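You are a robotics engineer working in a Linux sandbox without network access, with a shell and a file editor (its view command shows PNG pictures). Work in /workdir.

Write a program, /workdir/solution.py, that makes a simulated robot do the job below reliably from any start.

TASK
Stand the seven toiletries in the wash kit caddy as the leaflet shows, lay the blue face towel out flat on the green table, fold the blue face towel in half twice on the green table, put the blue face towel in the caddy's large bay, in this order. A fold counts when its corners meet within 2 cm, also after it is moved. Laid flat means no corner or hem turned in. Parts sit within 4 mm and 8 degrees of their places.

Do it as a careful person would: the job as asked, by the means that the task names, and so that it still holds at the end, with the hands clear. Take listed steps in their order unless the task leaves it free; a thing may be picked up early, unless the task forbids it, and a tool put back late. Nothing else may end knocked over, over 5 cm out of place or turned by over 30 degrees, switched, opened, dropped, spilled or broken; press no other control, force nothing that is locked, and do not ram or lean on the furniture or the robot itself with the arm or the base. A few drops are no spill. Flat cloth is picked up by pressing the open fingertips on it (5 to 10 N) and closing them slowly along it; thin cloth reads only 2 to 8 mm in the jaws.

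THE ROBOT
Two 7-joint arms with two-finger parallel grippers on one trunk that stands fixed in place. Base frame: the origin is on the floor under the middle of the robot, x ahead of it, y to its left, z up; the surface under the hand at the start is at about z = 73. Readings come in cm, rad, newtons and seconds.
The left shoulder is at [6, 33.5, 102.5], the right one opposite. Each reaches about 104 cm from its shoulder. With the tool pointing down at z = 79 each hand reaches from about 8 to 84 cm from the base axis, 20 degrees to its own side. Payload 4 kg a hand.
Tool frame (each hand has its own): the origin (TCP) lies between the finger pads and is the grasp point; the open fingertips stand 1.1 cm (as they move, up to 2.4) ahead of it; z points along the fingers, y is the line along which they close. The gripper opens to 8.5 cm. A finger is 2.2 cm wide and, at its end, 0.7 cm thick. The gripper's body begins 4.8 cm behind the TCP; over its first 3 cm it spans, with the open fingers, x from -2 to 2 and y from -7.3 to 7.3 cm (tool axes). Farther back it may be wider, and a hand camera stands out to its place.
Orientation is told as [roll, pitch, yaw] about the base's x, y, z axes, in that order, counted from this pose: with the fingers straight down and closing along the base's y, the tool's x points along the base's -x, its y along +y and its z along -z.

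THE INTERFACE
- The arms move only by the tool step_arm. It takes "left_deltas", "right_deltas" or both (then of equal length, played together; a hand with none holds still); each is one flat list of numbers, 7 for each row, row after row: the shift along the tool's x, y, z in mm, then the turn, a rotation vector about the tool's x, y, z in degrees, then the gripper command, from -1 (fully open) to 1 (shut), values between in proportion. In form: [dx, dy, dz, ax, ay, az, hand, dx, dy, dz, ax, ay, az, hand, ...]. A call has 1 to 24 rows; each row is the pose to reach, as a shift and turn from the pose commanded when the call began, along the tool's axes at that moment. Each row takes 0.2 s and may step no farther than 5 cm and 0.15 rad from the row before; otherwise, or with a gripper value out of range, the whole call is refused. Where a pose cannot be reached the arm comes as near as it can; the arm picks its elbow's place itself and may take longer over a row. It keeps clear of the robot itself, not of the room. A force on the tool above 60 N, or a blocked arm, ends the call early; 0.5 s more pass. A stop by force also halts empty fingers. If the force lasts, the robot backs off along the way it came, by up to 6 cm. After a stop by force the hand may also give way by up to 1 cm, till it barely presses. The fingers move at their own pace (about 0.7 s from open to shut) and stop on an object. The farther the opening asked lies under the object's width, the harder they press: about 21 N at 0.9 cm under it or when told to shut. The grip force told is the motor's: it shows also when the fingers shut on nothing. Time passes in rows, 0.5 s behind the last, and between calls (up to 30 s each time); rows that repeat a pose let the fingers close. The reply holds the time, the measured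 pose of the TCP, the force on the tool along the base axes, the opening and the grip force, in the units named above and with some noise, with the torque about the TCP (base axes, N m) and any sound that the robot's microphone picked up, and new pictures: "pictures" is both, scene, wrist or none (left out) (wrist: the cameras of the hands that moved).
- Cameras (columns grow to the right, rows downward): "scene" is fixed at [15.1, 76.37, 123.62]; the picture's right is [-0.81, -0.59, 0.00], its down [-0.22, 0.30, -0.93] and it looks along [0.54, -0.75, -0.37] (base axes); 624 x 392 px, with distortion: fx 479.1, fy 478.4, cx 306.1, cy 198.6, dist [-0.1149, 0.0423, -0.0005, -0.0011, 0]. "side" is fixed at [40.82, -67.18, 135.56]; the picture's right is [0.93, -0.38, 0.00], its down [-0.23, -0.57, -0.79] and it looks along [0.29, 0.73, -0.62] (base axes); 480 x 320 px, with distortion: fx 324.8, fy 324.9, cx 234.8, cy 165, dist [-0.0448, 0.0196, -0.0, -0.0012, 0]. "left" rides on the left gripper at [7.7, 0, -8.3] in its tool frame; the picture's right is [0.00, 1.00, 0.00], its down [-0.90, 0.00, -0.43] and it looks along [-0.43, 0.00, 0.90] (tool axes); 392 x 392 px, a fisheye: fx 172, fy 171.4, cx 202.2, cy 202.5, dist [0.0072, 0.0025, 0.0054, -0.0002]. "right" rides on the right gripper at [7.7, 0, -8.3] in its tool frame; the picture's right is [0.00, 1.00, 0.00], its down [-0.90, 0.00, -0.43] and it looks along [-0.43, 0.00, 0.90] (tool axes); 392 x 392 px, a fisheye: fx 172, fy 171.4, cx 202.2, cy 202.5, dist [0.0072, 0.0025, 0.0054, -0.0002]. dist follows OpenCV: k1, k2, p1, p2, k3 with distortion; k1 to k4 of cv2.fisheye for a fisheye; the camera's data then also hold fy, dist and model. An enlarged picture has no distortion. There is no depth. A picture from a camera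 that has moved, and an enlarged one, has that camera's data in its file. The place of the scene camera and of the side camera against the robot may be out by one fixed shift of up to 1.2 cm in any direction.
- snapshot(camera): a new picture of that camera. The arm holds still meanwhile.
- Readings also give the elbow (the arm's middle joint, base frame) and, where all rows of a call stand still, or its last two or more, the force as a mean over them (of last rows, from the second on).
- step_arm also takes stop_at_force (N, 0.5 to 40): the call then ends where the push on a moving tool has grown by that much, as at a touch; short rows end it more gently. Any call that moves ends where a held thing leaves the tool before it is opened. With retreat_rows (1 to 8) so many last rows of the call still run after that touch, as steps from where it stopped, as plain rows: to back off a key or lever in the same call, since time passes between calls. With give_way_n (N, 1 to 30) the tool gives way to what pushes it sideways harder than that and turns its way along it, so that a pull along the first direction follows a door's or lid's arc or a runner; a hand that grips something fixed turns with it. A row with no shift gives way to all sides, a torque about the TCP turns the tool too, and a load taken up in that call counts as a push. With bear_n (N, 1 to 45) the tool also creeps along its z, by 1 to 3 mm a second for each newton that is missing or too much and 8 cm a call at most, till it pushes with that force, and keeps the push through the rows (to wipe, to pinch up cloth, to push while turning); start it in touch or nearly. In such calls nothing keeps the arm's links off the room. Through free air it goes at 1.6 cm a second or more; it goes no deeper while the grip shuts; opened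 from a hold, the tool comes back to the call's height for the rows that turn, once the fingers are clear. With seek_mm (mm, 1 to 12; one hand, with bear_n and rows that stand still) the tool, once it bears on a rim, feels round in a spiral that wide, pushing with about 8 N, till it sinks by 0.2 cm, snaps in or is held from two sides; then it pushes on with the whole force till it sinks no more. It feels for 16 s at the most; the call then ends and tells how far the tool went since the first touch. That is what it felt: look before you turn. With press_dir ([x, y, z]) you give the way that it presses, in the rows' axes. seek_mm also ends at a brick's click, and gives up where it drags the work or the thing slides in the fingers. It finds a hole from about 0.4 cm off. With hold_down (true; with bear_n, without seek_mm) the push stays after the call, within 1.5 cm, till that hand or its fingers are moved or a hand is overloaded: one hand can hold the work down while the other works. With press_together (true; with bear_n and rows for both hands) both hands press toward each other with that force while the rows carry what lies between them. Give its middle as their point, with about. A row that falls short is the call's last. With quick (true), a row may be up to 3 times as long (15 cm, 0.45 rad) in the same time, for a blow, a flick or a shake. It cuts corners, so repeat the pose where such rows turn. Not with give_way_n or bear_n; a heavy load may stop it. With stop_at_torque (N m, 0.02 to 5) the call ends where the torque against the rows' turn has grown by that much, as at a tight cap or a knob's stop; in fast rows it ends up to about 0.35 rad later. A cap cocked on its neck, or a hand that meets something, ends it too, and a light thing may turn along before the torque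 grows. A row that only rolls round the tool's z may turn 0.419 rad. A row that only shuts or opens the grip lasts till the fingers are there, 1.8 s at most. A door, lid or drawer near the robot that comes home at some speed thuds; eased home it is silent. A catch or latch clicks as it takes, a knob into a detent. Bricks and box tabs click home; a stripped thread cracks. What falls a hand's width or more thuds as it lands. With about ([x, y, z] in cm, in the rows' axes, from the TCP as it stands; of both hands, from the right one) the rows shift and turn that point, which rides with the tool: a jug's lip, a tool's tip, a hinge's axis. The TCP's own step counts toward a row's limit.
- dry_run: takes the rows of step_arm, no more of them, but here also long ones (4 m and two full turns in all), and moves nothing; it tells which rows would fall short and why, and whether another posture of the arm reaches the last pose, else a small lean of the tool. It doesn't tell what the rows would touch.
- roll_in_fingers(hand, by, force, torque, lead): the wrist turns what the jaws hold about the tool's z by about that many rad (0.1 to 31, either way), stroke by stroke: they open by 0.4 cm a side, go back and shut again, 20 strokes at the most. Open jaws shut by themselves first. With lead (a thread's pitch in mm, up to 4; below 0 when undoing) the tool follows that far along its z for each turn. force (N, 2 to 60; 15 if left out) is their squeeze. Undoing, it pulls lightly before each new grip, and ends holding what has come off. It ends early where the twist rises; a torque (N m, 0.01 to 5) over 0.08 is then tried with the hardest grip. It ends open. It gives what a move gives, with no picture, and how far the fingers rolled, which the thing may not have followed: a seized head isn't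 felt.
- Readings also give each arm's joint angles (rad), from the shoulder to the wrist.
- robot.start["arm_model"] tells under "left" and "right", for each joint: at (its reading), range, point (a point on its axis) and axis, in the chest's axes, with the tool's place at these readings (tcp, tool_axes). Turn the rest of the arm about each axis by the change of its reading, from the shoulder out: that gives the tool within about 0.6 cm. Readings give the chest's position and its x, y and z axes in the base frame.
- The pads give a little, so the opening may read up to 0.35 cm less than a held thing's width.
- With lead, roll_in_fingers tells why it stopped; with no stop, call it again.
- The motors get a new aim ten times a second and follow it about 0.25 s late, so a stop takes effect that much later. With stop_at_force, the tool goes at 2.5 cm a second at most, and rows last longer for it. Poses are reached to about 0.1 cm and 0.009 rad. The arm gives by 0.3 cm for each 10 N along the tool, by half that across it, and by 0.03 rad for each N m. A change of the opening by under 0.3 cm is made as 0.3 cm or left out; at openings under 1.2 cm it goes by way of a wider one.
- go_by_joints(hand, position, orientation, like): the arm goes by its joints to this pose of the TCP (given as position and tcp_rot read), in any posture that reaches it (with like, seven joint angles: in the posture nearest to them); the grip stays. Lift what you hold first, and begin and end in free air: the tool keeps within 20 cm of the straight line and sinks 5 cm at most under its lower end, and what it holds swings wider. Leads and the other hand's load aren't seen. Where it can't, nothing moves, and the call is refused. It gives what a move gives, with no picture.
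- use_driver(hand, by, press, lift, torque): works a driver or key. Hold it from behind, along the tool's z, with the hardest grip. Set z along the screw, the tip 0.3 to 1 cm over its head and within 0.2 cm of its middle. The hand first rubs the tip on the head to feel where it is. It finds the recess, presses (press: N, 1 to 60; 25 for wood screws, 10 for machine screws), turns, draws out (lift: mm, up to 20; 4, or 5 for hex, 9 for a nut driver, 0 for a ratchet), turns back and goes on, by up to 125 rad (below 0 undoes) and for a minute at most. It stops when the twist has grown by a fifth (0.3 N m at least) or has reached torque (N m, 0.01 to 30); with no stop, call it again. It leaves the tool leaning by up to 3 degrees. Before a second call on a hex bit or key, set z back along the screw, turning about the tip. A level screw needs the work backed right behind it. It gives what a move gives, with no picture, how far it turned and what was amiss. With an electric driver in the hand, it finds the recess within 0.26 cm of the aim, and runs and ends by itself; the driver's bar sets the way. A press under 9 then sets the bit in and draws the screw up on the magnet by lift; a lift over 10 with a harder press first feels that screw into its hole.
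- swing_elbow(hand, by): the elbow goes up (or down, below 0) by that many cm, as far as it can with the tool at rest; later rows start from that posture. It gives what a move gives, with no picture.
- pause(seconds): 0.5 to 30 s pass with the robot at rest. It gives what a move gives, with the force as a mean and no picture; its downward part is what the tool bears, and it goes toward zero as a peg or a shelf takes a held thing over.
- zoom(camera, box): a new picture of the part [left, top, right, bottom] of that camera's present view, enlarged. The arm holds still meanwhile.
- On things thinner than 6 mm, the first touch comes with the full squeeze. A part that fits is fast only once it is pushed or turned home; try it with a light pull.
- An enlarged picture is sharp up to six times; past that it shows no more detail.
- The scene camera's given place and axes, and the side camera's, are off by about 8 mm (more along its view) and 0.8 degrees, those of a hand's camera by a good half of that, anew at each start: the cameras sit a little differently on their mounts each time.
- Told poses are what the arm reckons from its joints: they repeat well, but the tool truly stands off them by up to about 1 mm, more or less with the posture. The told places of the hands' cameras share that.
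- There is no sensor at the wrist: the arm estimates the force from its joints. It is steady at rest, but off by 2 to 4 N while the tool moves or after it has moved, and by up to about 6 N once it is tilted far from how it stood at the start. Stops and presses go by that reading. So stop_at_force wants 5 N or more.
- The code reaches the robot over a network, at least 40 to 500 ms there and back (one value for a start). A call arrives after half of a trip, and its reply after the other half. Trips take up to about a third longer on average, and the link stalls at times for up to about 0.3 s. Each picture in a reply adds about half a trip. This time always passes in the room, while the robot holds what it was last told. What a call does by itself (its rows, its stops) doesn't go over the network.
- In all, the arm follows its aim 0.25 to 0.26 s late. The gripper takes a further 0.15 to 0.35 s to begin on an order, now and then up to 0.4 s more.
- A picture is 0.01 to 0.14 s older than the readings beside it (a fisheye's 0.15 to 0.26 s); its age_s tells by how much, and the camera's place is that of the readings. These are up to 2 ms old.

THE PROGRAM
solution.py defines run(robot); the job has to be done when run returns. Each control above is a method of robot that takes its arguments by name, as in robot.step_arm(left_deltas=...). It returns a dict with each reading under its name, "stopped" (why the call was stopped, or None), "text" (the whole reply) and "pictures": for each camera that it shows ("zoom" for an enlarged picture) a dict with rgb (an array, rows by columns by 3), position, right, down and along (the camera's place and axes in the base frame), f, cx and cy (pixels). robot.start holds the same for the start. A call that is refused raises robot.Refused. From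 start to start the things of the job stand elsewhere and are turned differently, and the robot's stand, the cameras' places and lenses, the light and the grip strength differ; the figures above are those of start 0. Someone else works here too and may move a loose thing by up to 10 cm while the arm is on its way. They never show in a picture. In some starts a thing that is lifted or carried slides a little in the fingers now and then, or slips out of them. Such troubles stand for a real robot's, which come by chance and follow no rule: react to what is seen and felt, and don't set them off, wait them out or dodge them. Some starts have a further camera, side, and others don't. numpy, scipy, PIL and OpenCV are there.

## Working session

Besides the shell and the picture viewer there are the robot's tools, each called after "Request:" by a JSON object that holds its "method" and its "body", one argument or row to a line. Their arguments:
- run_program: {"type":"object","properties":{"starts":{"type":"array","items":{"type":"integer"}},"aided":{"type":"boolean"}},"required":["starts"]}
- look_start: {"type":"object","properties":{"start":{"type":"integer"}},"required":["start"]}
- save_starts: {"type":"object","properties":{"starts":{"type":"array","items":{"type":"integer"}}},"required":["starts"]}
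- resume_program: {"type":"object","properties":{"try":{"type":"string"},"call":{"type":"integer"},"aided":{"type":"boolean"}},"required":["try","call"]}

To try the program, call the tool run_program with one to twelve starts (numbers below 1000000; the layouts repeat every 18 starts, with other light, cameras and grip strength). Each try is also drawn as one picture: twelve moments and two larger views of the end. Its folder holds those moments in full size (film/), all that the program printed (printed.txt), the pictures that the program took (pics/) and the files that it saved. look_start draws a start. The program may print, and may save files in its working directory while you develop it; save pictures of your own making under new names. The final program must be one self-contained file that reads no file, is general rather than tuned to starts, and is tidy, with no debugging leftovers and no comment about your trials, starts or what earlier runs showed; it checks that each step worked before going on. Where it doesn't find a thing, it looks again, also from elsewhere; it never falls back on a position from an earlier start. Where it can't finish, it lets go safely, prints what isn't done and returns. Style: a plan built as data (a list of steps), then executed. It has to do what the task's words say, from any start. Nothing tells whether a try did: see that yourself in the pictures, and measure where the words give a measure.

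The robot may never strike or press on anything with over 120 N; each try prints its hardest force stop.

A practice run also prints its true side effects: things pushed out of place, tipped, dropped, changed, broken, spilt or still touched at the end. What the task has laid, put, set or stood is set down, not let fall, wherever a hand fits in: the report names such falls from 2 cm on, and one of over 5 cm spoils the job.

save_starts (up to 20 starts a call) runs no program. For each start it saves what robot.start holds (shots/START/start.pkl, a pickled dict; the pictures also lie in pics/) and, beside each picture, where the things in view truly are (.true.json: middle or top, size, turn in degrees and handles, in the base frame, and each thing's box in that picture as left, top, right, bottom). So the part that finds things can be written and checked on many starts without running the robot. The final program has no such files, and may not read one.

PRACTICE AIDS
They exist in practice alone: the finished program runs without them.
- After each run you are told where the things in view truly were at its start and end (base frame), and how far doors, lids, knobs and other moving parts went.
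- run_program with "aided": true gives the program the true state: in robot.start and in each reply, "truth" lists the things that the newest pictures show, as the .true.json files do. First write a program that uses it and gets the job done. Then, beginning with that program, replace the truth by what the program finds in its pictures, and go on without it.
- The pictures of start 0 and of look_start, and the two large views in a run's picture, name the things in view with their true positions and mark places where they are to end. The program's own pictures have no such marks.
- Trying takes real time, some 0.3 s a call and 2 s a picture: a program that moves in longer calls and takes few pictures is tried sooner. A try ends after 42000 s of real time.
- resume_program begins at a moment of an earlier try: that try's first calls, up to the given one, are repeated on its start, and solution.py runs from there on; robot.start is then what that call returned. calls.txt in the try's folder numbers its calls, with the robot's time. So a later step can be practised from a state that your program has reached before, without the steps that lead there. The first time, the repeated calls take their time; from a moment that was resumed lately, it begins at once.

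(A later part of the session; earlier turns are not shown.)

```bash
cd /workdir && sed -n 381,729p dev/p4_*.py
```

```text
    def carry_along(self):
        """Brings the thing's noted place up to date with the hand's; returns the height of its lowest point."""
        thing = self.thing
        thing.foot, thing.axes = self.arm.pose[:3] + self.arm.axes @ self.foot, self.arm.axes @ self.axes
        thing.likely, thing.patches = [], [thing.middle()[:2]]
        if self.arm.opening < self.width - 0.4:
            raise Trouble(f"the {thing.name} slipped out of the fingers")
        return thing.hull()[:, 2].min()

    def check(self, view):
        """Notes how far the thing has slid along the pads: by its print, or on a box's plain side by its edges."""
        if not self.in_sight(view):
            return
        if self.width < self.thing.size[0] - 0.3:
            slide = self.slide_of_edges(view)
        elif self.pattern is None:
            self.pattern = print_of(view, self.face @ self.arm.axes.T + self.arm.pose[:3])
            return
        else:
            slide = self.slide_of_print(view)
        self.foot, self.face = slid(self.foot[None], slide)[0], slid(self.face, slide)
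        self.axes = turned([0.0, slide[2], 0.0]) @ self.axes
        self.carry_along()
        if slide.any(): log('SLID',self.foot)  #DBG

    def slide_of_edges(self, view):
        thing, drops = self.thing, np.arange(-0.3, 3.0, 0.03)
        outline = placed(thing.outline((view.place - thing.foot) @ thing.axes), thing.foot, thing.axes)
        scores = sharpness(view, outline, outline[:, 0] - drops[:, None, None] * UP)
        log('edges',drops[np.argmax(scores - 0.02 * drops)],round(scores.max(),2))  #DBG
        return np.append(-drops[np.argmax(scores - 0.02 * drops)] * self.arm.axes[2, [0, 2]], 0.0)

    def slide_of_print(self, view):
        def seen(points):
            return print_of(view, points @ self.arm.axes.T + self.arm.pose[:3])

        best = np.array([0.0, 1.3, 0.0])
        for steps, counts, skip in (((0.12, 0.1, 0.03), (9, 20, 5), 4), ((0.04, 0.04, 0.008), (4, 4, 4), 2),
                                    ((0.015, 0.015, 0.003), (3, 3, 3), 2)):
            slides, pattern = best + lattice(steps, counts), unit(self.pattern[::skip])
            scores = seen(slid(self.face[::skip], slides)) @ pattern
            best = slides[np.argmax(scores - np.abs(slides) @ [0.08, 0.05, 0.8])]
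        log('slide',best*[1,1,57.3],round(scores.max(),2),round(seen(self.face[::skip]) @ pattern,2))  #DBG
        return best * (scores.max() > max(0.5, seen(self.face[::skip]) @ pattern + 0.2))

    def pose_to(self, foot, axes, near_yaw):
        """The tool's pose that gives the thing this foot and these axes."""
        tool = axes @ self.axes.T
        return pose_of(foot - tool @ self.foot, tool, near_yaw)

    def pose_for(self, foot, yaw):
        """The tool's pose that stands the thing upright at a place, with the fingers closing as at this yaw."""
        up = self.axes[:, 2]
        across = unit(np.array([0.0, 1.0, 0.0]) - up[1] * up)
        return self.pose_to(foot, turned([0.0, 0.0, yaw]) @ np.array([np.cross(across, up), across, up]) @ self.axes, yaw)

    def move(self, poses, step=2.0):
        stopped = self.job.body.follow({"right": poses}, step=step)
        drop_now(self)  #DBG
        self.carry_along()
        if stopped or self.job.body.miss("right", np.atleast_2d(poses)[-1]) > 1.0:
            raise Trouble(stopped or f"the {self.thing.name} could not be carried")

    def lower(self, z, step, force):
        """Lowers the thing to a height, or till it bears on something; returns the height that it came to."""
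        self.job.body.follow({"right": raised(self.arm.pose, z - self.carry_along())}, step=step, stop_at_force=force)
        return self.carry_along()

    def carry(self, goal, least=RIM + 3.0):
        """Carries the thing, no higher than is needed, to above a pose of the tool."""
        def at_height(pose, z):
            return raised(pose, z - pose[2] - (hull @ axes_of(pose)[2]).min())

        low, others = self.carry_along(), self.job.others(self.thing)
        here, hull = self.arm.pose[:2], (self.thing.hull() - self.arm.pose[:3]) @ self.arm.axes
        parts = gripper_parts(self.width) + [(hull[:, 0].min(), hull[:, 0].max(), self.width / 2, -hull[:, 2].max())]
        detours = sorted(((here + goal[:2]) / 2 + shift for shift in lattice((4.0, 4.0), (4, 4))),
                         key=lambda via: np.linalg.norm(via - here) + np.linalg.norm(via - goal[:2]))
        nearest = np.minimum(np.minimum(here, goal[:2]) - [0.1, 2.0], [max(goal[0] - 9.0, 35.0), np.inf])
        detours = [via for via in detours if (via > nearest).all() and via[0] < max(here[0], goal[0]) + 4]
        for z in np.maximum(least, TABLE + np.array([0.0, 8.6, 10.2, 12.0])):
            start, end = at_height(self.arm.pose, max(z, low)), at_height(goal, z)
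            need = 0.8 * min(1.2, room_for([start, end], parts, others))
            for via in detours[:36]:
                middle = np.append(via, (start + end)[2:] / 2)
                way = [*np.linspace(start, middle, 16), *np.linspace(middle, end, 16)]
                if all(room_for([pose], parts, others) > need for pose in way):
                    log('carry',z,via)  #DBG
                    return self.move([start, middle, end])
        raise Trouble(f"there is no way for the {self.thing.name}")

    def release(self):
        body, arm = self.job.body, self.arm
        body.grip(["right"], self.width + 0.7, rows=2)
        self.job.hold = None
        body.move({"right": arm.in_reach(raised(arm.pose, 6.5), level=True)}, step=1.5)

    def set_down(self):
        """Lowers the thing onto what is under it, and lets go."""
        self.lower(self.job.caddy.levels(self.thing.middle())[-1] - 0.1, 0.3, 9)
        self.release()

    def put_aside(self):
        """Sets the thing down in the large bay, or where it was taken, and lets go in any case."""
        caddy, pose = self.job.caddy, self.arm.pose
        with suppress(Trouble):
            self.carry(np.r_[caddy.at(SPARE_SPOT)[:2], pose[2:]] if caddy.known else self.taken_at, RIM + 4.5)
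        try:
            self.set_down()
        except Trouble:
            self.release()


# ---------------------------------------------------------------- setting a fallen toiletry upright

SPARE_SPOT = (2.5, 0.0)
LOW_LEAN = 0.96


def grip_across(job, thing, shift=np.zeros(3)):
    """The grip from above on a fallen thing that has the most room: that room, and its pose."""
    arm, width, heights = job.right, thing.lying_width(), thing.hull()[:, 2]
    yaw = angle_of(thing.axes[:, thing.level_side()]) - np.pi / 2
    bodies, grips = job.others(thing) + [job.caddy.hull()], []
    for offset, half_turns, lean in itertools.product(np.linspace(-0.3, 0.3, 7) * thing.height, (0, 1), (0, -0.4, 0.4)):
        spot = thing.middle() + shift + min(offset, thing.height / 2 - 2.4 * thing.round) * thing.axes[:, 2]
        tips = make_pose(spot, max(heights.min() + 0.3, spot[2] - 1.6, heights.max() - 5.5), yaw + np.pi * half_turns,
                         lean_toward(heading(yaw), lean))
        tips[3:5] = arm.in_reach(raised(tips, 2.4), level=True)[3:5]
        pose = arm.unwound(tips_at(raised(tips, 1.1 * np.linalg.norm(tips[3:5])), width), -np.pi / 2, slack=0.0)
        room = room_for([pose], gripper_parts(width + 0.6), bodies) if tips[2] < spot[2] - 0.6 else 0.0
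        awkward = (0.04 * abs(offset) + 0.3 * abs(lean) + 0.01 * abs(arm.last_joint(pose)) + abs(arm.stretch(pose))
                   + 0.3 * thing.blocked_at(pose[5]))
        grips.append((min(room, 0.6) - awkward + (room > 0.1), room, pose))
    return max(grips, key=lambda grip: grip[0])[1:]


def pushes_along(job, thing, way, distance):
    """Pushes with the shut fingers, low down or just over the caddy's rim: the merit, start and end of each."""
    arm, hull, bodies = job.right, thing.hull(), job.others(thing) + [job.caddy.hull()]
    behind = thing.middle() + way * (((hull - thing.middle()) @ way).min() - 1.9)
    low, high = hull[:, 2].min(), hull[:, 2].max()
    for turn, z, lean in itertools.product(np.arange(12) * np.pi / 6, (low + 0.6, RIM + 0.12), (0.0, -0.25, 0.3)):
        tips = make_pose(behind, z, angle_of(way) + turn, lean_toward(way[:2], lean))
        tips = arm.unwound(tips, -np.pi / 2, slack=0.0)
        tips[3:5] = arm.in_reach(tips_at(shifted(tips, way * distance / 2)))[3:5]
        start = tips_at(raised(tips, 1.1 * np.linalg.norm(tips[3:5])))
        end = shifted(start, (distance + 0.9) * way)
        room = room_for(np.linspace(start, end, 4), gripper_parts(0.0), bodies)
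        if room > 0.1 and low < tips_of(start)[2] - 0.3 * abs(lean) < high - 0.25:
            awkward = 0.1 * (z - low + abs(np.sin(2 * turn))) + 0.5 * abs(lean) + abs(arm.stretch(end))
            yield min(room, 0.5) - awkward, start, end


def push_clear(job, thing):
    """Pushes a fallen thing a little way, along or across itself, to where there is more room to take it."""
    body, along, options = job.body, unit(thing.axes[:, 2] * [1, 1, 0]), []
    obstacles = np.vstack(job.others(thing) + [job.caddy.hull() - 0.9 * UP]) - thing.middle()
    for way, distance in itertools.product((np.cross(UP, along), np.cross(along, UP), along, -along), (2, 4, 7)):
        passed = (obstacles - np.outer(np.arange(0.5, distance + 0.6, 0.5), way)[:, None]) @ thing.axes
        if not (np.abs(passed) < thing.size / 2 - 0.3).all(-1).any():
            gain = (min(grip_across(job, thing, distance * way)[0], 0.8) - 0.04 * distance
                    + 0.1 * min(np.linalg.norm(passed[-1], axis=1).min(), 5.0))
            options += [(gain + merit, start, end) for merit, start, end in pushes_along(job, thing, way, distance)]
    if not options:
        raise Trouble(f"there is no room to take the {thing.name}")
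    _, start, end = max(options, key=lambda option: option[0])
    log('push',start,end)  #DBG
    job.go("right", raised(start, 13.0), start[5], 0.0)
    body.move({"right": raised(start, 4.0)}, step=2.0, within=2.0)
    body.follow({"right": start}, step=0.5, stop_at_force=10)
    body.follow({"right": raised(end, job.right.pose[2] - start[2])}, step=0.5, stop_at_force=12)
    body.move({"right": job.right.in_reach(raised(job.right.pose, 11.0))}, step=1.5, within=2.0)
    body.grip(["right"], 4.0)


def low_grips(job, thing, foot, axes):
    """A slanted grip near the top of a thing that lies in the bay, and the pose that then stands it there.

    Returns the room for both, and the two poses.
    """
    arm, along, width = job.right, axes[:, 2], thing.lying_width()
    grip = make_pose(foot + (thing.height - 2.0) * along, FLOOR + 2.7, angle_of(along), lean_toward(-along, LOW_LEAN))
    grip = arm.unwound(grip, -np.pi / 2, slack=0.0)
    stand = make_pose(grip[:3] - 2.0 * along, FLOOR + thing.height - 2.0,
                      grip[5] + np.pi * np.sign(arm.side * arm.last_joint(grip)), lean_toward(-along, np.pi / 2 - LOW_LEAN))
    room = room_for([grip, stand], gripper_parts(width + 1.2), job.others(thing) + [job.caddy.hull()])
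    return room - abs(arm.stretch(grip)) - abs(arm.stretch(raised(stand, 4.0))), grip, stand


def lay_in_bay(job, hold):
    """Lays a held thing flat in the large bay, turned so that the slanted grip has room."""
    caddy, arm, thing, options = job.caddy, job.right, hold.thing, []
    along, yaw_now = thing.axes[:, 2], arm.pose[5]
    flat = turned(unit(np.cross(UP, along)) * np.clip(np.arcsin(along[2]), -0.8, 0.8)) @ thing.axes
    for spot, yaw in itertools.product(lattice((2.0, 1.5), (2, 1)) + BAY_MIDDLE, (1.6, 1.85, 2.1, 2.35)):
        for turn in caddy.place[2] + np.array([yaw, -yaw]) - angle_of(along):
            axes = turned([0.0, 0.0, turn]) @ flat
            foot = caddy.at(spot, FLOOR + thing.size[1 - thing.level_side()] / 2) - axes[:, 2] * thing.height / 2
            goal = arm.unwound(hold.pose_to(foot, axes, yaw_now + turn), slack=0.0)
            room = min(low_grips(job, thing, foot, axes)[0],
                       room_for([goal], gripper_parts(hold.width + 1.0), job.others(thing) + [caddy.hull()]))
            stretch = abs(arm.stretch(raised(goal, 9.0))) + abs(arm.stretch(goal))
            options.append((min(room, 1.5) - stretch - 0.1 * abs(goal[5] - yaw_now), goal))
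    log('lay',max(options, key=lambda option: option[0]))  #DBG
    hold.carry(max(options, key=lambda option: option[0])[1], RIM + 1.5)
    hold.set_down()


def stand_in_bay(job, hold):
    """Stands a held thing, which was only leaning, on its foot in the large bay."""
    arm, spot = job.right, job.caddy.at(SPARE_SPOT, FLOOR)
    goals = [arm.unwound(hold.pose_for(spot, yaw), slack=0.0) for yaw in np.arange(0, 2 * np.pi, 0.4)]
    hold.carry(max(goals, key=lambda goal: min(room_for([goal], gripper_parts(hold.width + 1.0), job.others(hold.thing)), 1.5)
                   - abs(arm.stretch(raised(goal, 6.0))) - 0.1 * abs(goal[5] - arm.pose[5])), RIM + 1.5)
    hold.set_down()


def move_to_bay(job, thing):
    """Takes a fallen thing from above and sets it down in the large bay."""
    room, pose = grip_across(job, thing)
    log('across',room,pose)  #DBG
    if room < 0.1:
        return push_clear(job, thing)
    width = thing.lying_width()
    job.go("right", raised(pose, 12.0), pose[5], width + min(0.6 + room, 2.0))
    job.body.move({"right": raised(pose, 6.0)}, step=2.0)
    hold = take(job, thing, pose, width)
    (stand_in_bay if thing.axes[2, 2] > 0.72 else lay_in_bay)(job, hold)


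def set_upright(job, thing):
    """One step toward standing a fallen thing up: out of a tight spot, into the bay, or onto its foot."""
    room, grip, stand = low_grips(job, thing, thing.foot, thing.axes)
    log('low',room,grip,stand)  #DBG
    if room < 0.05 or abs(thing.axes[2, 2]) > 0.01 or not job.caddy.in_bay(thing.hull(), 0.3).all():
        return move_to_bay(job, thing)
    width = thing.lying_width()
    job.go("right", make_pose(grip, TABLE + 22, grip[5]), grip[5], width + 1.4)
    job.body.move({"right": [raised(grip, 15.0), raised(grip, 4.0)]}, step=2.0)
    hold = take(job, thing, grip, width)
    stand = raised(hold.pose_for(np.append(stand[:2], FLOOR), stand[5]), 3.5)
    hold.move([raised(grip, stand[2] - grip[2]), stand])
    hold.set_down()


# ---------------------------------------------------------------- standing the toiletries in the caddy

def plan_grip(job, thing):
    """The grip with the most room at both ends: its pose, the width held, and the yaw at the socket."""
    arm, caddy, others = job.right, job.caddy, job.others(thing)
    own_yaw = angle_of(thing.axes[:, 0])
    if thing.round:
        ways = [(yaw, thing.size[0], -1.5 * np.pi, 0.0) for yaw in np.arange(-np.pi, np.pi, 0.13)]
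    else:
        ways = [(own_yaw + np.pi * k + turn, thing.size[side], end, 0.35 * side)
                for k in (0, 1) for side, turn, end in ((0, np.pi / 2, 0.0), (1, 0.0, -1.5 * np.pi))]
    grips = []
    for yaw, width, end_yaw, cost in ways:
        end_yaw += caddy.place[2]
        for depth in (2.7, 2.0) if thing.round else (2.7, 1.7, 0.7, -0.2):
            pose = arm.unwound(make_pose(thing.foot, thing.foot[2] + thing.height - depth, yaw), end_yaw, slack=0.0)
            pose = arm.in_reach(pose, level=True)
            lean = turned([0, 0, end_yaw - pose[5]])[:2, :2] @ pose[3:5]
            end = make_pose(caddy.at(thing.socket), FLOOR + thing.height - depth, end_yaw, lean)
            room = min(room_for([pose], gripper_parts(width + 1.0), others + [caddy.hull() - 0.15 * UP]),
                       1.5 * room_for([end], gripper_parts(width + 0.7), others))
            in_sight = room_for([pose], [(2.0, 6.0, 0.5, -1.0)], others) > 0.5
            merit = (min(room, 0.9) + 0.1 * min(room, 2) + 0.1 * depth + 0.15 * in_sight - cost
                     - 0.07 * abs(pose[5] - end_yaw) - 2 * np.linalg.norm(lean) - 0.5 * thing.blocked_at(yaw))
            if room > 0.1 and arm.stretch(pose) == 0:
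                grips.append((merit, pose, width, end_yaw))
    if not grips:
        raise Trouble(f"there is no room to take the {thing.name}")
    log('grip',thing.name,max(grips, key=lambda grip: grip[0]))  #DBG
    return max(grips, key=lambda grip: grip[0])[1:]


def pick(job, thing):
    """Grips a standing toiletry; returns the hold and the yaw for its socket."""
    body, arm = job.body, job.right
    pose, width, end_yaw = plan_grip(job, thing)
    if abs(pose[5] - arm.pose[5]) > 0.7:
        job.go("right", body.camera_over("right", [*thing.foot[:2], body.camera("right").place[2]], pose[5]), pose[5])
        if not look_down_on(job, thing, thing.foot[:2], thing.foot[2]):
            raise Trouble(f"the {thing.name} has moved")
        pose, width, end_yaw = plan_grip(job, thing)
    hover = raised(pose, thing.foot[2] + thing.height + 3.2 - pose[2])
    body.move({"right": [arm.in_reach(raised(hover, 4.0)), arm.in_reach(hover)]}, width + 1.0)
    view = body.look("right", block(thing.foot + UP * (thing.height - 1), [3.2, 3.2, 2.0]))
    if not still_stands(thing, view, job.palettes["right"]):
        raise Trouble(f"the {thing.name} has moved")
    hold = take(job, thing, pose, width)
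    hold.study()
    return hold, end_yaw


def insert(job, hold, yaw):
    """Brings the held thing over its socket, with two looks at both, and slides it in."""
    thing, caddy = hold.thing, job.caddy

    def over_socket(gap):
        return hold.pose_for(caddy.at(thing.socket, RIM + gap), yaw)

    hold.carry(over_socket(0.0))
    for gap in (3.0, 0.7):
        job.body.follow({"right": over_socket(gap)}, step=0.5, stop_at_force=12)
        if hold.carry_along() > RIM + gap + 0.6:
            raise Trouble(f"the {thing.name} met something above its socket")
        settle(job, over_socket(gap), 0.1)
        view = hold.picture(block(caddy.at(thing.socket), [5.5, 5.5, 0]))
        hold.carry_along()
        hold.check(view)
        if not follow_caddy(job, view):
            caddy.known = False
            raise Trouble("the caddy has moved")
    settle(job, over_socket(0.3), 0.03)
    if hold.lower(RIM - 0.7, 0.15, 7) > RIM - 0.4:
        log('SEEK',thing.foot-caddy.at(thing.socket),job.right.force)  #DBG
        job.body.follow({"right": job.right.pose}, rows=4, bear_n=10, seek_mm=4)
    log('entered',hold.carry_along()-RIM,job.right.force)  #DBG
    if hold.lower(FLOOR - 1.5, 0.2, 9) > FLOOR + 0.9:
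        caddy.known = False
        raise Trouble(f"the {thing.name} did not go into its socket")
    hold.release()


def in_socket(job, thing):
    return np.linalg.norm(thing.foot - job.caddy.at(thing.socket, FLOOR)) < 0.4 and not thing.has_fallen()


def stand_in_caddy(thing, job):
    if thing.stowed:
        return None
    if not job.caddy.known:
        refind_caddy(job)
    for _ in range(6):
        locate(job, thing)
        if not thing.has_fallen():
            return None if in_socket(job, thing) else insert(job, *pick(job, thing))
        set_upright(job, thing)
    raise Trouble(f"the {thing.name} could not be set upright")


def is_stowed(thing, job):
    socket = job.caddy.at(thing.socket)[:2]
    thing.stowed = thing.stowed or look_down_on(job, thing, socket, FLOOR) and in_socket(job, thing)
    log('stowed',thing.name,thing.stowed)  #DBG
    return thing.stowed
```

```bash
cd /workdir && cat dev/p5_*.py dev/p6_*.py
```

```text
# ---------------------------------------------------------------- seeing the towel

TOWEL = 28.5
LAYER = 0.5


def largest(mask):
    """The largest patch of a mask, with its holes filled."""
    labels, count = ndimage.label(mask)
    if count == 0:
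        return mask
    return ndimage.binary_fill_holes(labels == np.argmax(np.bincount(labels[mask])))


def blue_in(job, hand, view, chart, z):
    """Where on a chart a view shows the towel's blue, with its stripes bridged; and where it shows anything."""
    blue, seen = chart.paint(view, z, job.palettes[hand].match(view, "towel"))
    blue = (chart.blurred(blue, 0.1) > 0.5) & seen & ~view.hides(job.others(), chart.at(z))
    return largest(chart.grown(chart.grown(blue, 0.8), -0.8)), seen


def cloth_in(job, hand, view, chart, z):
    """The same with its white hem: all that lies next to the blue and is not green."""
    blue, seen = blue_in(job, hand, view, chart, z)
    around = chart.grown(blue, 5.0) & ~chart.grown(blue, 1.5) & seen
    if not around.any():
        return blue, seen
    colours = chart.blurred(chart.paint(view, z)[0], 0.07)
    colours = colours * TABLE_GREEN / np.median(colours[around], 0)
    hem = (colours @ [0.35, -1.0, 0.65] > -0.028 * colours.sum(2)) & chart.grown(blue, 1.1)
    return largest(chart.grown(chart.grown(hem | blue, -0.15), 0.15)), seen


class Shape:
    """The towel's outline from above. Its corners: near left, near right, far right, far left."""

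    def __init__(self, chart, mask):
        self.chart, self.mask, self.confirmed = chart, mask, False
        self.area = mask.sum() * chart.cell ** 2
        if self.area < 60:
            raise Trouble("the towel was not found")
        self.middle = chart.xy[mask].mean(0)
        cells = max(cv2.findContours(np.uint8(mask), cv2.RETR_EXTERNAL, cv2.CHAIN_APPROX_NONE)[0], key=len)[:, 0]
        points = ndimage.gaussian_filter1d(chart.xy[cells[:, 1], cells[:, 0]], 1.0, axis=0, mode="wrap")
        way = np.r_[0, np.cumsum(np.linalg.norm(np.diff(points, axis=0), axis=1))]
        self.points = np.column_stack([np.interp(np.arange(0, way[-1], 0.1), way, values) for values in points.T])
        angle = wrapped(np.radians(cv2.minAreaRect(np.float32(self.points))[2]), np.pi / 2)
        outward = heading(angle + np.pi * np.array([0.75, -0.75, -0.25, 0.25])).T
        self.corners = self.points[(self.points @ outward.T).argmax(0)] + 0.15 * outward
        self.sides = np.linalg.norm(self.corners - np.roll(self.corners, -1, 0), axis=1)
        self.left = unit(self.corners[3] - self.corners[2])
        self.far = -left_of(self.left)

    def is_rectangle(self, depth, width, within):
        """Whether it is a full rectangle of about this size."""
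        diagonals = np.linalg.norm(self.corners[:2] - self.corners[2:], axis=1)
        misses = np.r_[self.sides - [width, depth, width, depth], (diagonals - np.hypot(depth, width)) / 1.3]
        log('rectangle',misses,round(self.area/(depth*width),3))  #DBG
        return np.abs(misses).max() < within and abs(self.area - depth * width) < 0.7 * within * (depth + width)

    def outermost(self, index, points=None):
        """One corner, as far out as any layer reaches toward the two sides that meet there."""
        points = self.points if points is None else points
        ways = np.array([self.far, self.left]) * [[1 if index > 1 else -1], [1 if index in (0, 3) else -1]]
        near = points[np.linalg.norm(points - self.corners[index], axis=1) < 3.2]
        return (near @ ways.T).max(0) @ ways if len(near) else self.corners[index]

    def tips(self):
        """The outline's pointed places, each with how much it looks like a corner of the cloth."""
        def bend(steps):
            back, on = (np.roll(self.points, k, 0) - self.points for k in (steps, -steps))
            return np.pi - np.abs(wrapped(np.arctan2(*on.T) - np.arctan2(*back.T)))

        convex = self.chart.value(self.chart.blurred(self.mask, 0.5), self.points) < 0.45
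        pointed = np.minimum((bend(6) + bend(11)) / 2, 1.45) * convex + 0.05 * bend(8)
        found = (pointed == ndimage.maximum_filter1d(pointed, 21, mode="wrap")) & (pointed > 0.4)
        return list(zip(np.flatnonzero(found), pointed[found]))

    def hem_ends(self, table_top, far_hem_bonus):
        """The two tips that seem most to be the ends of one hem: for each hand, a tip and the way into it."""
        cloth, pairs = self.chart.xy[self.mask][::25], []
        for (first, first_merit), (second, second_merit) in itertools.combinations(self.tips(), 2):
            ends = sorted((first, second), key=lambda index: -self.points[index, 1])
            left, right = self.points[ends]
            length, slant = np.linalg.norm(left - right), abs(angle_of(left - right) - np.pi / 2)
            way_round = 0.1 * abs(wrapped(second - first, len(self.points)))
            nearer = ((cloth - right) @ left_of(left - right) > 0).mean()
            cramped = np.maximum(2.6 - table_top.room_at(self.points[ends]), 0).sum()
            if 16 < length < TOWEL + 2 and slant < 1.1:
                pairs.append((1.5 * (first_merit + second_merit) + 0.15 * length - 3.5 * max(slant - 0.4, 0)
                              - 0.1 * max(way_round - TOWEL - 2, 0) - 3 * max(min(nearer, 1 - nearer), 0.25)
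                              - 1.5 * cramped + far_hem_bonus * nearer, ends))
        log('pairs',[(round(m,2),self.points[e].ravel()) for m,e in sorted(pairs)[::-1][:3]])  #DBG
        if not pairs:
            raise Trouble("no two corners of the towel were found")
        return {hand: (self.points[index], unit(np.take(self.points, [index - 12, index + 12], 0, mode="wrap").mean(0)
                                                - self.points[index]))
                for hand, index in zip(HANDS, max(pairs)[1])}


def watch_from(job, hand, middle):
    """A view of the towel from a hand's own side."""
    return job.view_from([middle[0] + 2, middle[1] + 17 * SIDE[hand], TABLE + 31], np.pi * SIDE[hand],
                         block([*middle, TABLE + 1], [18, 18, 1]), hand)


def see_towel(job, middle):
    """Measures the towel's outline as what both hands' cameras agree on."""
    before = job.towel
    for _ in range(2):
        chart = Chart(middle - 24, middle + 24, 0.08)
        views = {hand: watch_from(job, hand, middle) for hand in HANDS}
        masks, seen = zip(*(cloth_in(job, hand, view, chart, TABLE + 0.3) for hand, view in views.items()))
        job.towel = Shape(chart, largest(np.any(masks, 0) & np.all(np.array(masks) | ~np.array(seen), 0)))
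        towel_log(job)  #DBG
        if np.abs(job.towel.points - middle).max() < 20.0:
            break
        middle = job.towel.middle
    job.towel.confirmed = before is not None and np.abs(job.towel.corners - before.corners).max() < 0.4


def corner_below(job, hand, index):
    """Measures a corner of the outline anew, from the hand that holds cloth near it."""
    corner = job.towel.outermost(index)
    chart = Chart(corner - 6, corner + 6, 0.06)
    view = job.body.look(hand, block([*corner, TABLE], [6, 6, 0]))
    cloth, seen = cloth_in(job, hand, view, chart, TABLE + 0.4)
    found = job.towel.outermost(index, chart.xy[cloth & seen])
    corner_log(index, found, corner)  #DBG
    return found if np.linalg.norm(found - corner) < 2.7 else corner


class TableTop:
    """The free part of the green table, and the middle of the place with most room for the spread towel."""

    def __init__(self, chart, free):
        self.chart = chart
        self.room = chart.cell * (ndimage.distance_transform_edt(free) - ndimage.distance_transform_edt(~free))
        all_round = ndimage.minimum_filter(self.room, round(TOWEL / chart.cell) | 1, mode="nearest")
        corners = block(np.zeros(3), np.full(3, TOWEL / 2))[::2, :2]
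        lacks = [*(weight * (3.0 - chart.value(all_round, chart.xy + shift))
                   for weight, shift in ((1.0, (0.0, 0.0)), (1.0, (-4.0, 0.0)), (2.0, (0.0, -3.8)))),
                 *((6.2 if corner[0] < 0 else 4.2) - self.room_at(chart.xy + corner) for corner in corners),
                 0.25 * (chart.xy[..., 0] - 58), 0.25 * (chart.xy[..., 1] - 13)]
        cost = (np.maximum(lacks, 0) ** 2).sum(0) + chart.xy @ [0.05, 0.1]
        self.work_place = next(chart.peaks(-cost, 1, 1.0))[0]

    def room_at(self, xy):
        """How far places are from the nearest thing or edge."""
        return self.chart.value(self.room, xy)


def find_towel(job):
    """Finds the towel and, the first time, the free part of the table round it."""
    job.park("left")
    x, y = job.caddy.place[:2]
    for place in ((x - 8, y + 30), (x - 4, y + 42), (x - 14, y + 14)):
        chart = Chart((22, y + 4), (98, y + 68), 0.25)
        view = job.view_from([min(place[0], 54), place[1], TABLE + 42], -1.57, block([*place, TABLE], [42, 36, 0]))
        cloth, _ = cloth_in(job, "right", view, chart, TABLE)
        if cloth.sum() * chart.cell ** 2 > 100:
            green, seen = chart.paint(view, TABLE, job.palettes["right"].match(view, "table"))
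            free = (chart.blurred(green, 0.5) > 0.3) & seen | chart.grown(cloth, 2.5)
            job.table_top = job.table_top or TableTop(chart, chart.grown(chart.grown(free, 0.6), -0.6))
            log('work place',job.table_top.work_place)  #DBG
            return see_towel(job, chart.xy[cloth].mean(0))
    raise Trouble("the towel was not found")


# ---------------------------------------------------------------- handling the towel

def towel_pose(job, hand, xy, z, yaw, lean=(0.0, 0.0)):
    """The pose that puts the shut fingertips at a place, within reach."""
    arm = job.body.arms[hand]
    leaned = arm.in_reach(tips_at(make_pose(xy, z, yaw, lean)))
    return tips_at(make_pose(xy, z, yaw, leaned[3:5]))


class Pinch:
    """A grip on the towel's edge: one finger comes down on the table, the other on the cloth."""

    def __init__(self, job, hand, xy, inward, yaw, opening, thickness, lean):
        self.hand, self.xy, self.inward, self.opening, self.lean = hand, xy, inward, opening, lean
        tips = make_pose(xy, TABLE, yaw, lean_toward(inward, lean))
        tips[3:5] = job.body.arms[hand].in_reach(tips_at(raised(tips, 1.5), opening), level=True)[3:5]
        tilt = np.abs(axes_of(tips)[2])
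        height = 1.1 * tilt[0] + max((opening / 2 + 0.7) * tilt[1], thickness - opening / 2 * tilt[1])
        self.pose = tips_at(raised(tips, height), opening)

    def still_there(self, job):
        """Whether the towel lies under the hovering hand as it was measured."""
        chart = Chart(self.xy - 5, self.xy + 5, 0.1)
        view = job.body.look(self.hand, block([*self.xy, TABLE], [5, 5, 0]))
        blue, seen = blue_in(job, self.hand, view, chart, TABLE + 0.4)
        expected = job.towel.chart.value(job.towel.mask, chart.xy) > 0.5
        log('hover',self.hand,(blue == expected)[seen].mean(),seen.mean())  #DBG
        return (blue == expected)[seen].mean() > 0.7

    def rolling_shut(self, pose, thickness):
        """Rows that keep one fingertip still on the cloth while the other slides up to it on the table."""
        def half_way(opening, lean):
            return opening / 2 * np.append(self.inward * np.cos(lean), np.sin(lean))

        inner, rows = tips_of(pose, self.opening)[:3] + half_way(self.opening, self.lean), []
        for opening in np.arange(self.opening - 0.35, thickness + 1.19, -0.35):
            lean = np.arcsin(thickness / (opening + 0.7))
            tips = inner - half_way(opening, lean)
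            leaned = make_pose(tips, tips[2], pose[5], self.pose[3:5] + lean_toward(self.inward, lean - self.lean))
            rows.append(np.append(tips_at(leaned, opening), opening))
        return rows + 2 * rows[-1:]


def press_on(job, pinches):
    """Presses the open fingertips down."""
    body, arms = job.body, job.body.arms
    for each in pinches:
        job.go(each.hand, raised(each.pose, 9.0), each.pose[5], each.opening)
        each.pose[5] = arms[each.hand].unwound(each.pose)[5]
    if not job.towel.confirmed and not all(each.still_there(job) for each in pinches):
        raise Trouble("the towel has moved")
    body.move({each.hand: raised(each.pose, 3.0) for each in pinches}, step=2.0)
    body.follow({each.hand: raised(each.pose, 0.2) for each in pinches}, step=0.5, stop_at_force=12)
    if max(arms[each.hand].pose[2] - each.pose[2] for each in pinches) > 2.5:
        raise Trouble("something is in the way of the fingers")
    body.follow({each.hand: arms[each.hand].pose for each in pinches}, rows=3, bear_n=7)


def take_up(job, hands):
    """Eases the shut fingers off the table; tells where their tips are."""
    arms = job.body.arms
    job.body.follow({hand: raised(arms[hand].pose, 0.9) for hand in hands}, rows=2)
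    log('GRIPS',[arms[hand].opening for hand in hands])  #DBG
    holds_cloth(job, hands)
    return {hand: tips_of(arms[hand].pose)[:2] for hand in hands}


def pinch(job, pinches, shift):
    """Closes the pressed fingertips slowly along the cloth, while the hands move in by `shift`."""
    press_on(job, pinches)
    job.body.follow({each.hand: shifted(job.body.arms[each.hand].pose, shift * each.inward) for each in pinches},
                    0.0, rows=8, bear_n=7)
    return take_up(job, [each.hand for each in pinches])


def holds_cloth(job, hands):
    if min(job.body.arms[hand].opening for hand in hands) < 0.1:
        raise Trouble("the towel is not in the fingers")


def lead(job, legs, step=2.2):
    """Moves hands that hold the towel."""
    job.body.move(legs, step=step, within=1.5)
    holds_cloth(job, legs)


def let_go(job, outward, opening, sweep=0.0):
    """Opens each hand by its outer finger, strokes the pinched end flat with the inner one, and rises."""
    body, arms = job.body, job.body.arms
    body.follow({hand: shifted(arms[hand].pose, way * (opening - arms[hand].opening) / 2)
                 for hand, way in outward.items()}, opening, rows=3)
    if sweep:
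        body.follow({hand: shifted(arms[hand].pose, way * sweep) for hand, way in outward.items()}, step=0.6)
    body.move({hand: arms[hand].in_reach(raised(arms[hand].pose, 7.0)) for hand in outward}, step=1.5, within=2.0)


def arc(job, hand, start, end, yaw):
    """Poses that take the fingertips over in an arch, from one place to just short of another."""
    shares = np.linspace(0, 1, 17)[1:-1]
    points = start + np.outer(shares, end - start) + np.outer(11.0 * np.sin(np.pi * shares) ** 0.9, UP)
    return [towel_pose(job, hand, point, point[2], yaw) for point in points]


def lay_out(job):
    """Lifts the towel by the ends of one hem and draws it out over the table, that hem first."""
    towel = job.towel
    far_hem_bonus, pinches = 0.7 if towel.area < 0.8 * TOWEL ** 2 else -0.5 * job.last_way, []
    ends = towel.hem_ends(job.table_top, far_hem_bonus)
    true_ends({h: e[0] for h, e in ends.items()})  #DBG
    along = unit(ends["left"][0] - ends["right"][0])
    way = job.last_way = np.sign((towel.middle - ends["right"][0]) @ left_of(along))
    spread = way < 0
    for hand, (tip, into) in ends.items():
        turn, straight = -SIDE[hand] * way, angle_of(-SIDE[hand] * along)
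        hem = heading(straight + np.clip(wrapped(angle_of(into) - turn * np.pi / 4 - straight), -0.45, 0.45))
        side, yaw = turn * left_of(hem), angle_of(-SIDE[hand] * hem) - np.pi / 2 + np.pi * SIDE[hand]
        deeper = 0.3 * (job.tries[lay_out] % 3)
        pinches.append(Pinch(job, hand, tip + 1.8 * hem + 1.2 * side, side, yaw + np.pi / 2 * SIDE[hand], 4.2, LAYER, 0.05)
                       if spread else Pinch(job, hand, tip + (1.6 + deeper) * (hem + side), hem, yaw, 5.0, LAYER, 0.1))
    held = pinch(job, pinches, 1.7 if spread else 1.0)
    x, y = job.table_top.work_place

    def both(ahead, z, span):
        return {hand: towel_pose(job, hand, (x + way * ahead, y + SIDE[hand] * span / 2), TABLE + z,
                                 np.pi * SIDE[hand] * (1.5 if spread else 1.0),
                                 lean_toward(heading(0.0), 0.0 if spread else 0.15 * way)) for hand in HANDS}

    lead(job, {hand: raised(job.body.arms[hand].pose, 8.0) for hand in HANDS})
    lead(job, both(-13, 31, max(np.linalg.norm(held["left"] - held["right"]), 19.0)), step=1.6)
    taut = job.body.follow(both(-14.6, 31, TOWEL - (3.5 if spread else 5.5)), step=0.5, stop_at_force=14)
    job.body.rest(1.0)
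    span = job.left.pose[1] - job.right.pose[1] - (0.6 if taut else 0.0)
    log('span',span,taut)  #DBG
    last = 10.0 if spread else 11.4
    legs = [both(ahead, z, span) for ahead, z in ((-14.6, 28), (-7.6, 21), (6.4, 7), (last - 1.5, 2), (last, 0.8))]
    lead(job, {hand: [poses[hand] for poses in legs] for hand in HANDS})
    if spread:
        let_go(job, dict.fromkeys(HANDS, way * heading(0.0)), 2.2, 2.0)
    else:
        for hand in sorted(HANDS, key=lambda hand: -job.body.arms[hand].opening):
            let_go(job, {hand: heading(SIDE[hand] * np.pi / 2)}, 3.5, 3.0)
    see_towel(job, job.table_top.work_place)


def is_flat(job):
    """Whether the towel shows its full square, clear of the caddy; drawn out only once, it has to beyond doubt."""
    return (job.towel.is_rectangle(28.6, 28.9, 1.25 if job.tries[lay_out] else 0.75)
            and not job.caddy.covers(job.towel.points, 3.0).any())


def is_halved(job):
    return job.towel.is_rectangle(14.6, 29.0, 1.9)


def is_quartered(job):
    return job.towel.is_rectangle(14.7, 14.1, 2.2)


def fold_away(job):
    """Both hands lay the near corners on the far ones, a little to the right, where the second fold evens it out."""
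    towel = job.towel
    along = unit(towel.corners[0] - towel.corners[1])
    inward = -left_of(along)
    yaws = {hand: angle_of(inward) + 1.5 * np.pi * SIDE[hand] for hand in HANDS}
    held = pinch(job, [Pinch(job, hand, corner + 1.2 * inward - 1.8 * SIDE[hand] * along, inward,
                             yaws[hand], 4.2, LAYER, 0.05) for hand, corner in zip(HANDS, towel.corners)], 1.7)
    span = np.linalg.norm(held["left"] - held["right"])

    def ends(far_left, far_right):
        left = unit(far_left - far_right)
        middle = (far_left + far_right) / 2 + 2.8 * left_of(left) - 0.6 * left
        return {hand: np.append(middle + SIDE[hand] * span / 2 * left, TABLE + 1.3) for hand in HANDS}

    lead(job, {hand: arc(job, hand, np.append(held[hand], TABLE + 0.4), end - np.append(towel.far, 0), yaws[hand])
               for hand, end in ends(towel.corners[3], towel.corners[2]).items()}, step=4.5)
    lead(job, {hand: towel_pose(job, hand, end, end[2], yaws[hand])
               for hand, end in ends(corner_below(job, "left", 3), corner_below(job, "right", 2)).items()}, step=0.8)
    towel_log(job,'hang')  #DBG
    let_go(job, dict.fromkeys(HANDS, towel.far), 2.5, 2.0)
    see_towel(job, towel.middle + 5 * towel.far)


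def fold_across(job):
    """The left hand lays the left end of the folded towel on its right end."""
    towel = job.towel
    yaw, back = angle_of(towel.far) + np.pi, 6.5
    down_left, down_right = (unit(towel.corners[near] - towel.corners[far]) for near, far in ((0, 3), (1, 2)))
    job.rise("right", TABLE + 20)
    job.go("right", shifted(job.right.pose, [-6.0, -20.0]))
    held = pinch(job, [Pinch(job, "left", towel.outermost(3) + back * down_left - 1.7 * towel.left, -towel.left,
                             yaw, 4.6, 2.2 * LAYER, 0.17)], 1.6)["left"]
    offset = (back - 0.15) * down_right + 3.9 * towel.left
    lead(job, {"left": arc(job, "left", np.append(held, TABLE + 0.5),
                           np.append(towel.outermost(2) + offset + towel.left, TABLE + 2.5), yaw)}, step=4.5)
    lead(job, {"left": towel_pose(job, "left", corner_below(job, "left", 2) + offset, TABLE + 2.5, yaw)}, step=0.8)
    towel_log(job,'hang')  #DBG
    let_go(job, {"left": -towel.left}, 2.8, 3.5)
    see_towel(job, towel.middle - 7 * towel.left)


def put_in_bay(job):
    """The right hand takes all layers by their open edge and lays the towel in the large bay, its fold first."""
    towel, caddy, arm = job.towel, job.caddy, job.right
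    if any(caddy.in_bay(hull).any() for hull in job.others()):
        raise Trouble("the large bay is not free")
    job.park("left")
    refind_caddy(job)
    towel.confirmed = False
    back, opening = 5.0, 6.0
    edge = towel.outermost(2) + back * unit(towel.corners[1] - towel.corners[2])
    grip = Pinch(job, "right", edge + (opening / 2 - 0.5) * towel.left, towel.left, angle_of(towel.far) - np.pi,
                 opening, 3.8 * LAYER, 1.5 / (opening + 0.7))
    if room_for([grip.pose], gripper_parts(opening)[:1], [caddy.hull()]) < 0.2:
        raise Trouble("the towel lies too near the caddy")
    press_on(job, [grip])
    job.body.play({"right": grip.rolling_shut(arm.pose, 3 * LAYER)}, bear_n=7)
    job.body.follow({"right": shifted(arm.pose, 0.3 * towel.left)}, 0.0, rows=4)
    held = take_up(job, ["right"])["right"]
    if not 1.1 < arm.opening < 1.9:
        raise Trouble("the fingers do not hold just the towel's four layers")
    lead(job, {"right": [towel_pose(job, "right", held + aside * towel.left, TABLE + z, arm.pose[5],
                                    lean_toward(towel.left, lean))
                         for aside, z, lean in ((1, 5, 0.4), (3, 9, 0.3), (3, 15.5, 0.2))]}, step=1.8)
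    towel_log(job,'hang')  #DBG
    ahead, left = BAY_MIDDLE[0] + 7.4 - back, left_of(heading(caddy.place[2]))
    end = (held - edge) @ towel.left - 7.0
    lead(job, {"right": [towel_pose(job, "right", caddy.at((ahead, aside)), FLOOR + z, caddy.place[2] - np.pi,
                                    lean_toward(left, lean))
                         for aside, z, lean in ((6.0, 15.1, 0.2), (6.0, 11, 0.2), (2.9, 8, 0.3),
                                                (end + 1.2, 4.8, 0.4), (end, 2.0, 0.4))]}, step=1.5)
    towel_log(job,'hang')  #DBG
    job.body.move({"right": towel_pose(job, "right", caddy.at((ahead, end - 1.2)), FLOOR + 2.9, arm.pose[5])}, 4.0,
                  step=0.5, rows=5)
    towel_log(job,'hang')  #DBG
    let_go(job, {"right": -left}, 4.0, 2.5)


def lies_in_bay(job):
    """Whether the towel lies folded between the bay's walls."""
    middle = job.caddy.at(BAY_MIDDLE)
    chart = Chart(middle[:2] - 14, middle[:2] + 14, 0.08)
    view = job.view_from(middle + 27 * UP, -np.pi, block(middle, [12, 12, 0]))
    towel_log(job,'bay')  #DBG
    shape = Shape(chart, blue_in(job, "right", view, chart, FLOOR + 3 * LAYER)[0])
    return shape.is_rectangle(13.4, 14.0, 2.4) and job.caddy.in_bay(shape.points, 0.3).all()


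# ---------------------------------------------------------------- the plan

def always(job):
    return True


Step = namedtuple("Step", "name action worked can_begin tries vital", defaults=(always, always, 3, True))


def make_plan(job):
    """The steps in their order. After one that is not vital has failed, the rest is still worth doing.

    The toiletries come up twice: one that was hemmed in gets its second chance once the others are stowed.
    """
    return [Step("find the caddy", find_caddy),
            Step("match the hands' cameras", match_cameras, vital=False),
            *(Step(f"stand the {thing.name} in the caddy", partial(stand_in_caddy, thing), partial(is_stowed, thing),
                   tries=4, vital=False) for thing in 2 * job.toiletries),
            Step("find the towel", find_towel),
            Step("lay the towel out flat", lay_out, is_flat, tries=8),
            Step("fold the towel in half", fold_away, is_halved, is_flat, 4),
            Step("fold the towel in half again", fold_across, is_quartered, is_halved, 4),
            Step("put the towel in the large bay", put_in_bay, lies_in_bay, is_quartered, 4)]


def let_go_safely(job):
    """Sets down whatever the hands hold, and lifts them clear."""
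    body, arms = job.body, job.body.arms
    with suppress(Trouble):
        if job.hold is not None:
            job.hold.put_aside()
    pinching = [hand for hand in HANDS if arms[hand].asked < 1.0 and job.towel is not None]
    with suppress(Trouble):
        if pinching:
            body.follow({hand: raised(arms[hand].pose, min(0.0, RIM + 4.5 - arms[hand].pose[2])) for hand in pinching},
                        step=2.0)
            let_go(job, dict.fromkeys(pinching, np.zeros(2)), 4.0)
    for hand in HANDS:
        with suppress(Trouble):
            job.rise(hand, TABLE + 20)


def attempt(job, step):
    """Tries a step once and checks it; tells whether it worked."""
    try:
        step.action(job)
        if step.worked(job):
            return True
        print(f"{step.name}: the check failed")
    except Trouble as trouble:
        print(f"{step.name}: {trouble}")
        let_go_safely(job)
        with suppress(Trouble):
            if job.towel is not None:
                find_towel(job)
    job.tries[step.action] += 1
    return False


def execute(job, plan):
    """Works through the plan, going back where a step's starting state is lost; returns the steps not done."""
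    index, skipped = 0, {}
    while index < len(plan):
        step = plan[index]
        if job.tries[step.action] >= step.tries:
            if step.vital:
                break
            skipped[step.name] = step
            index += 1
        elif not step.can_begin(job):
            index -= 1
        elif attempt(job, step):
            skipped.pop(step.name, None)
            index += 1
    return [*skipped.values(), *plan[index:]]


def run(robot):
    job = Job(robot)
    not_done = execute(job, make_plan(job))
    let_go_safely(job)
    for step in not_done:
        print("not done:", step.name)
    if not not_done:
        print("all steps are done")
```

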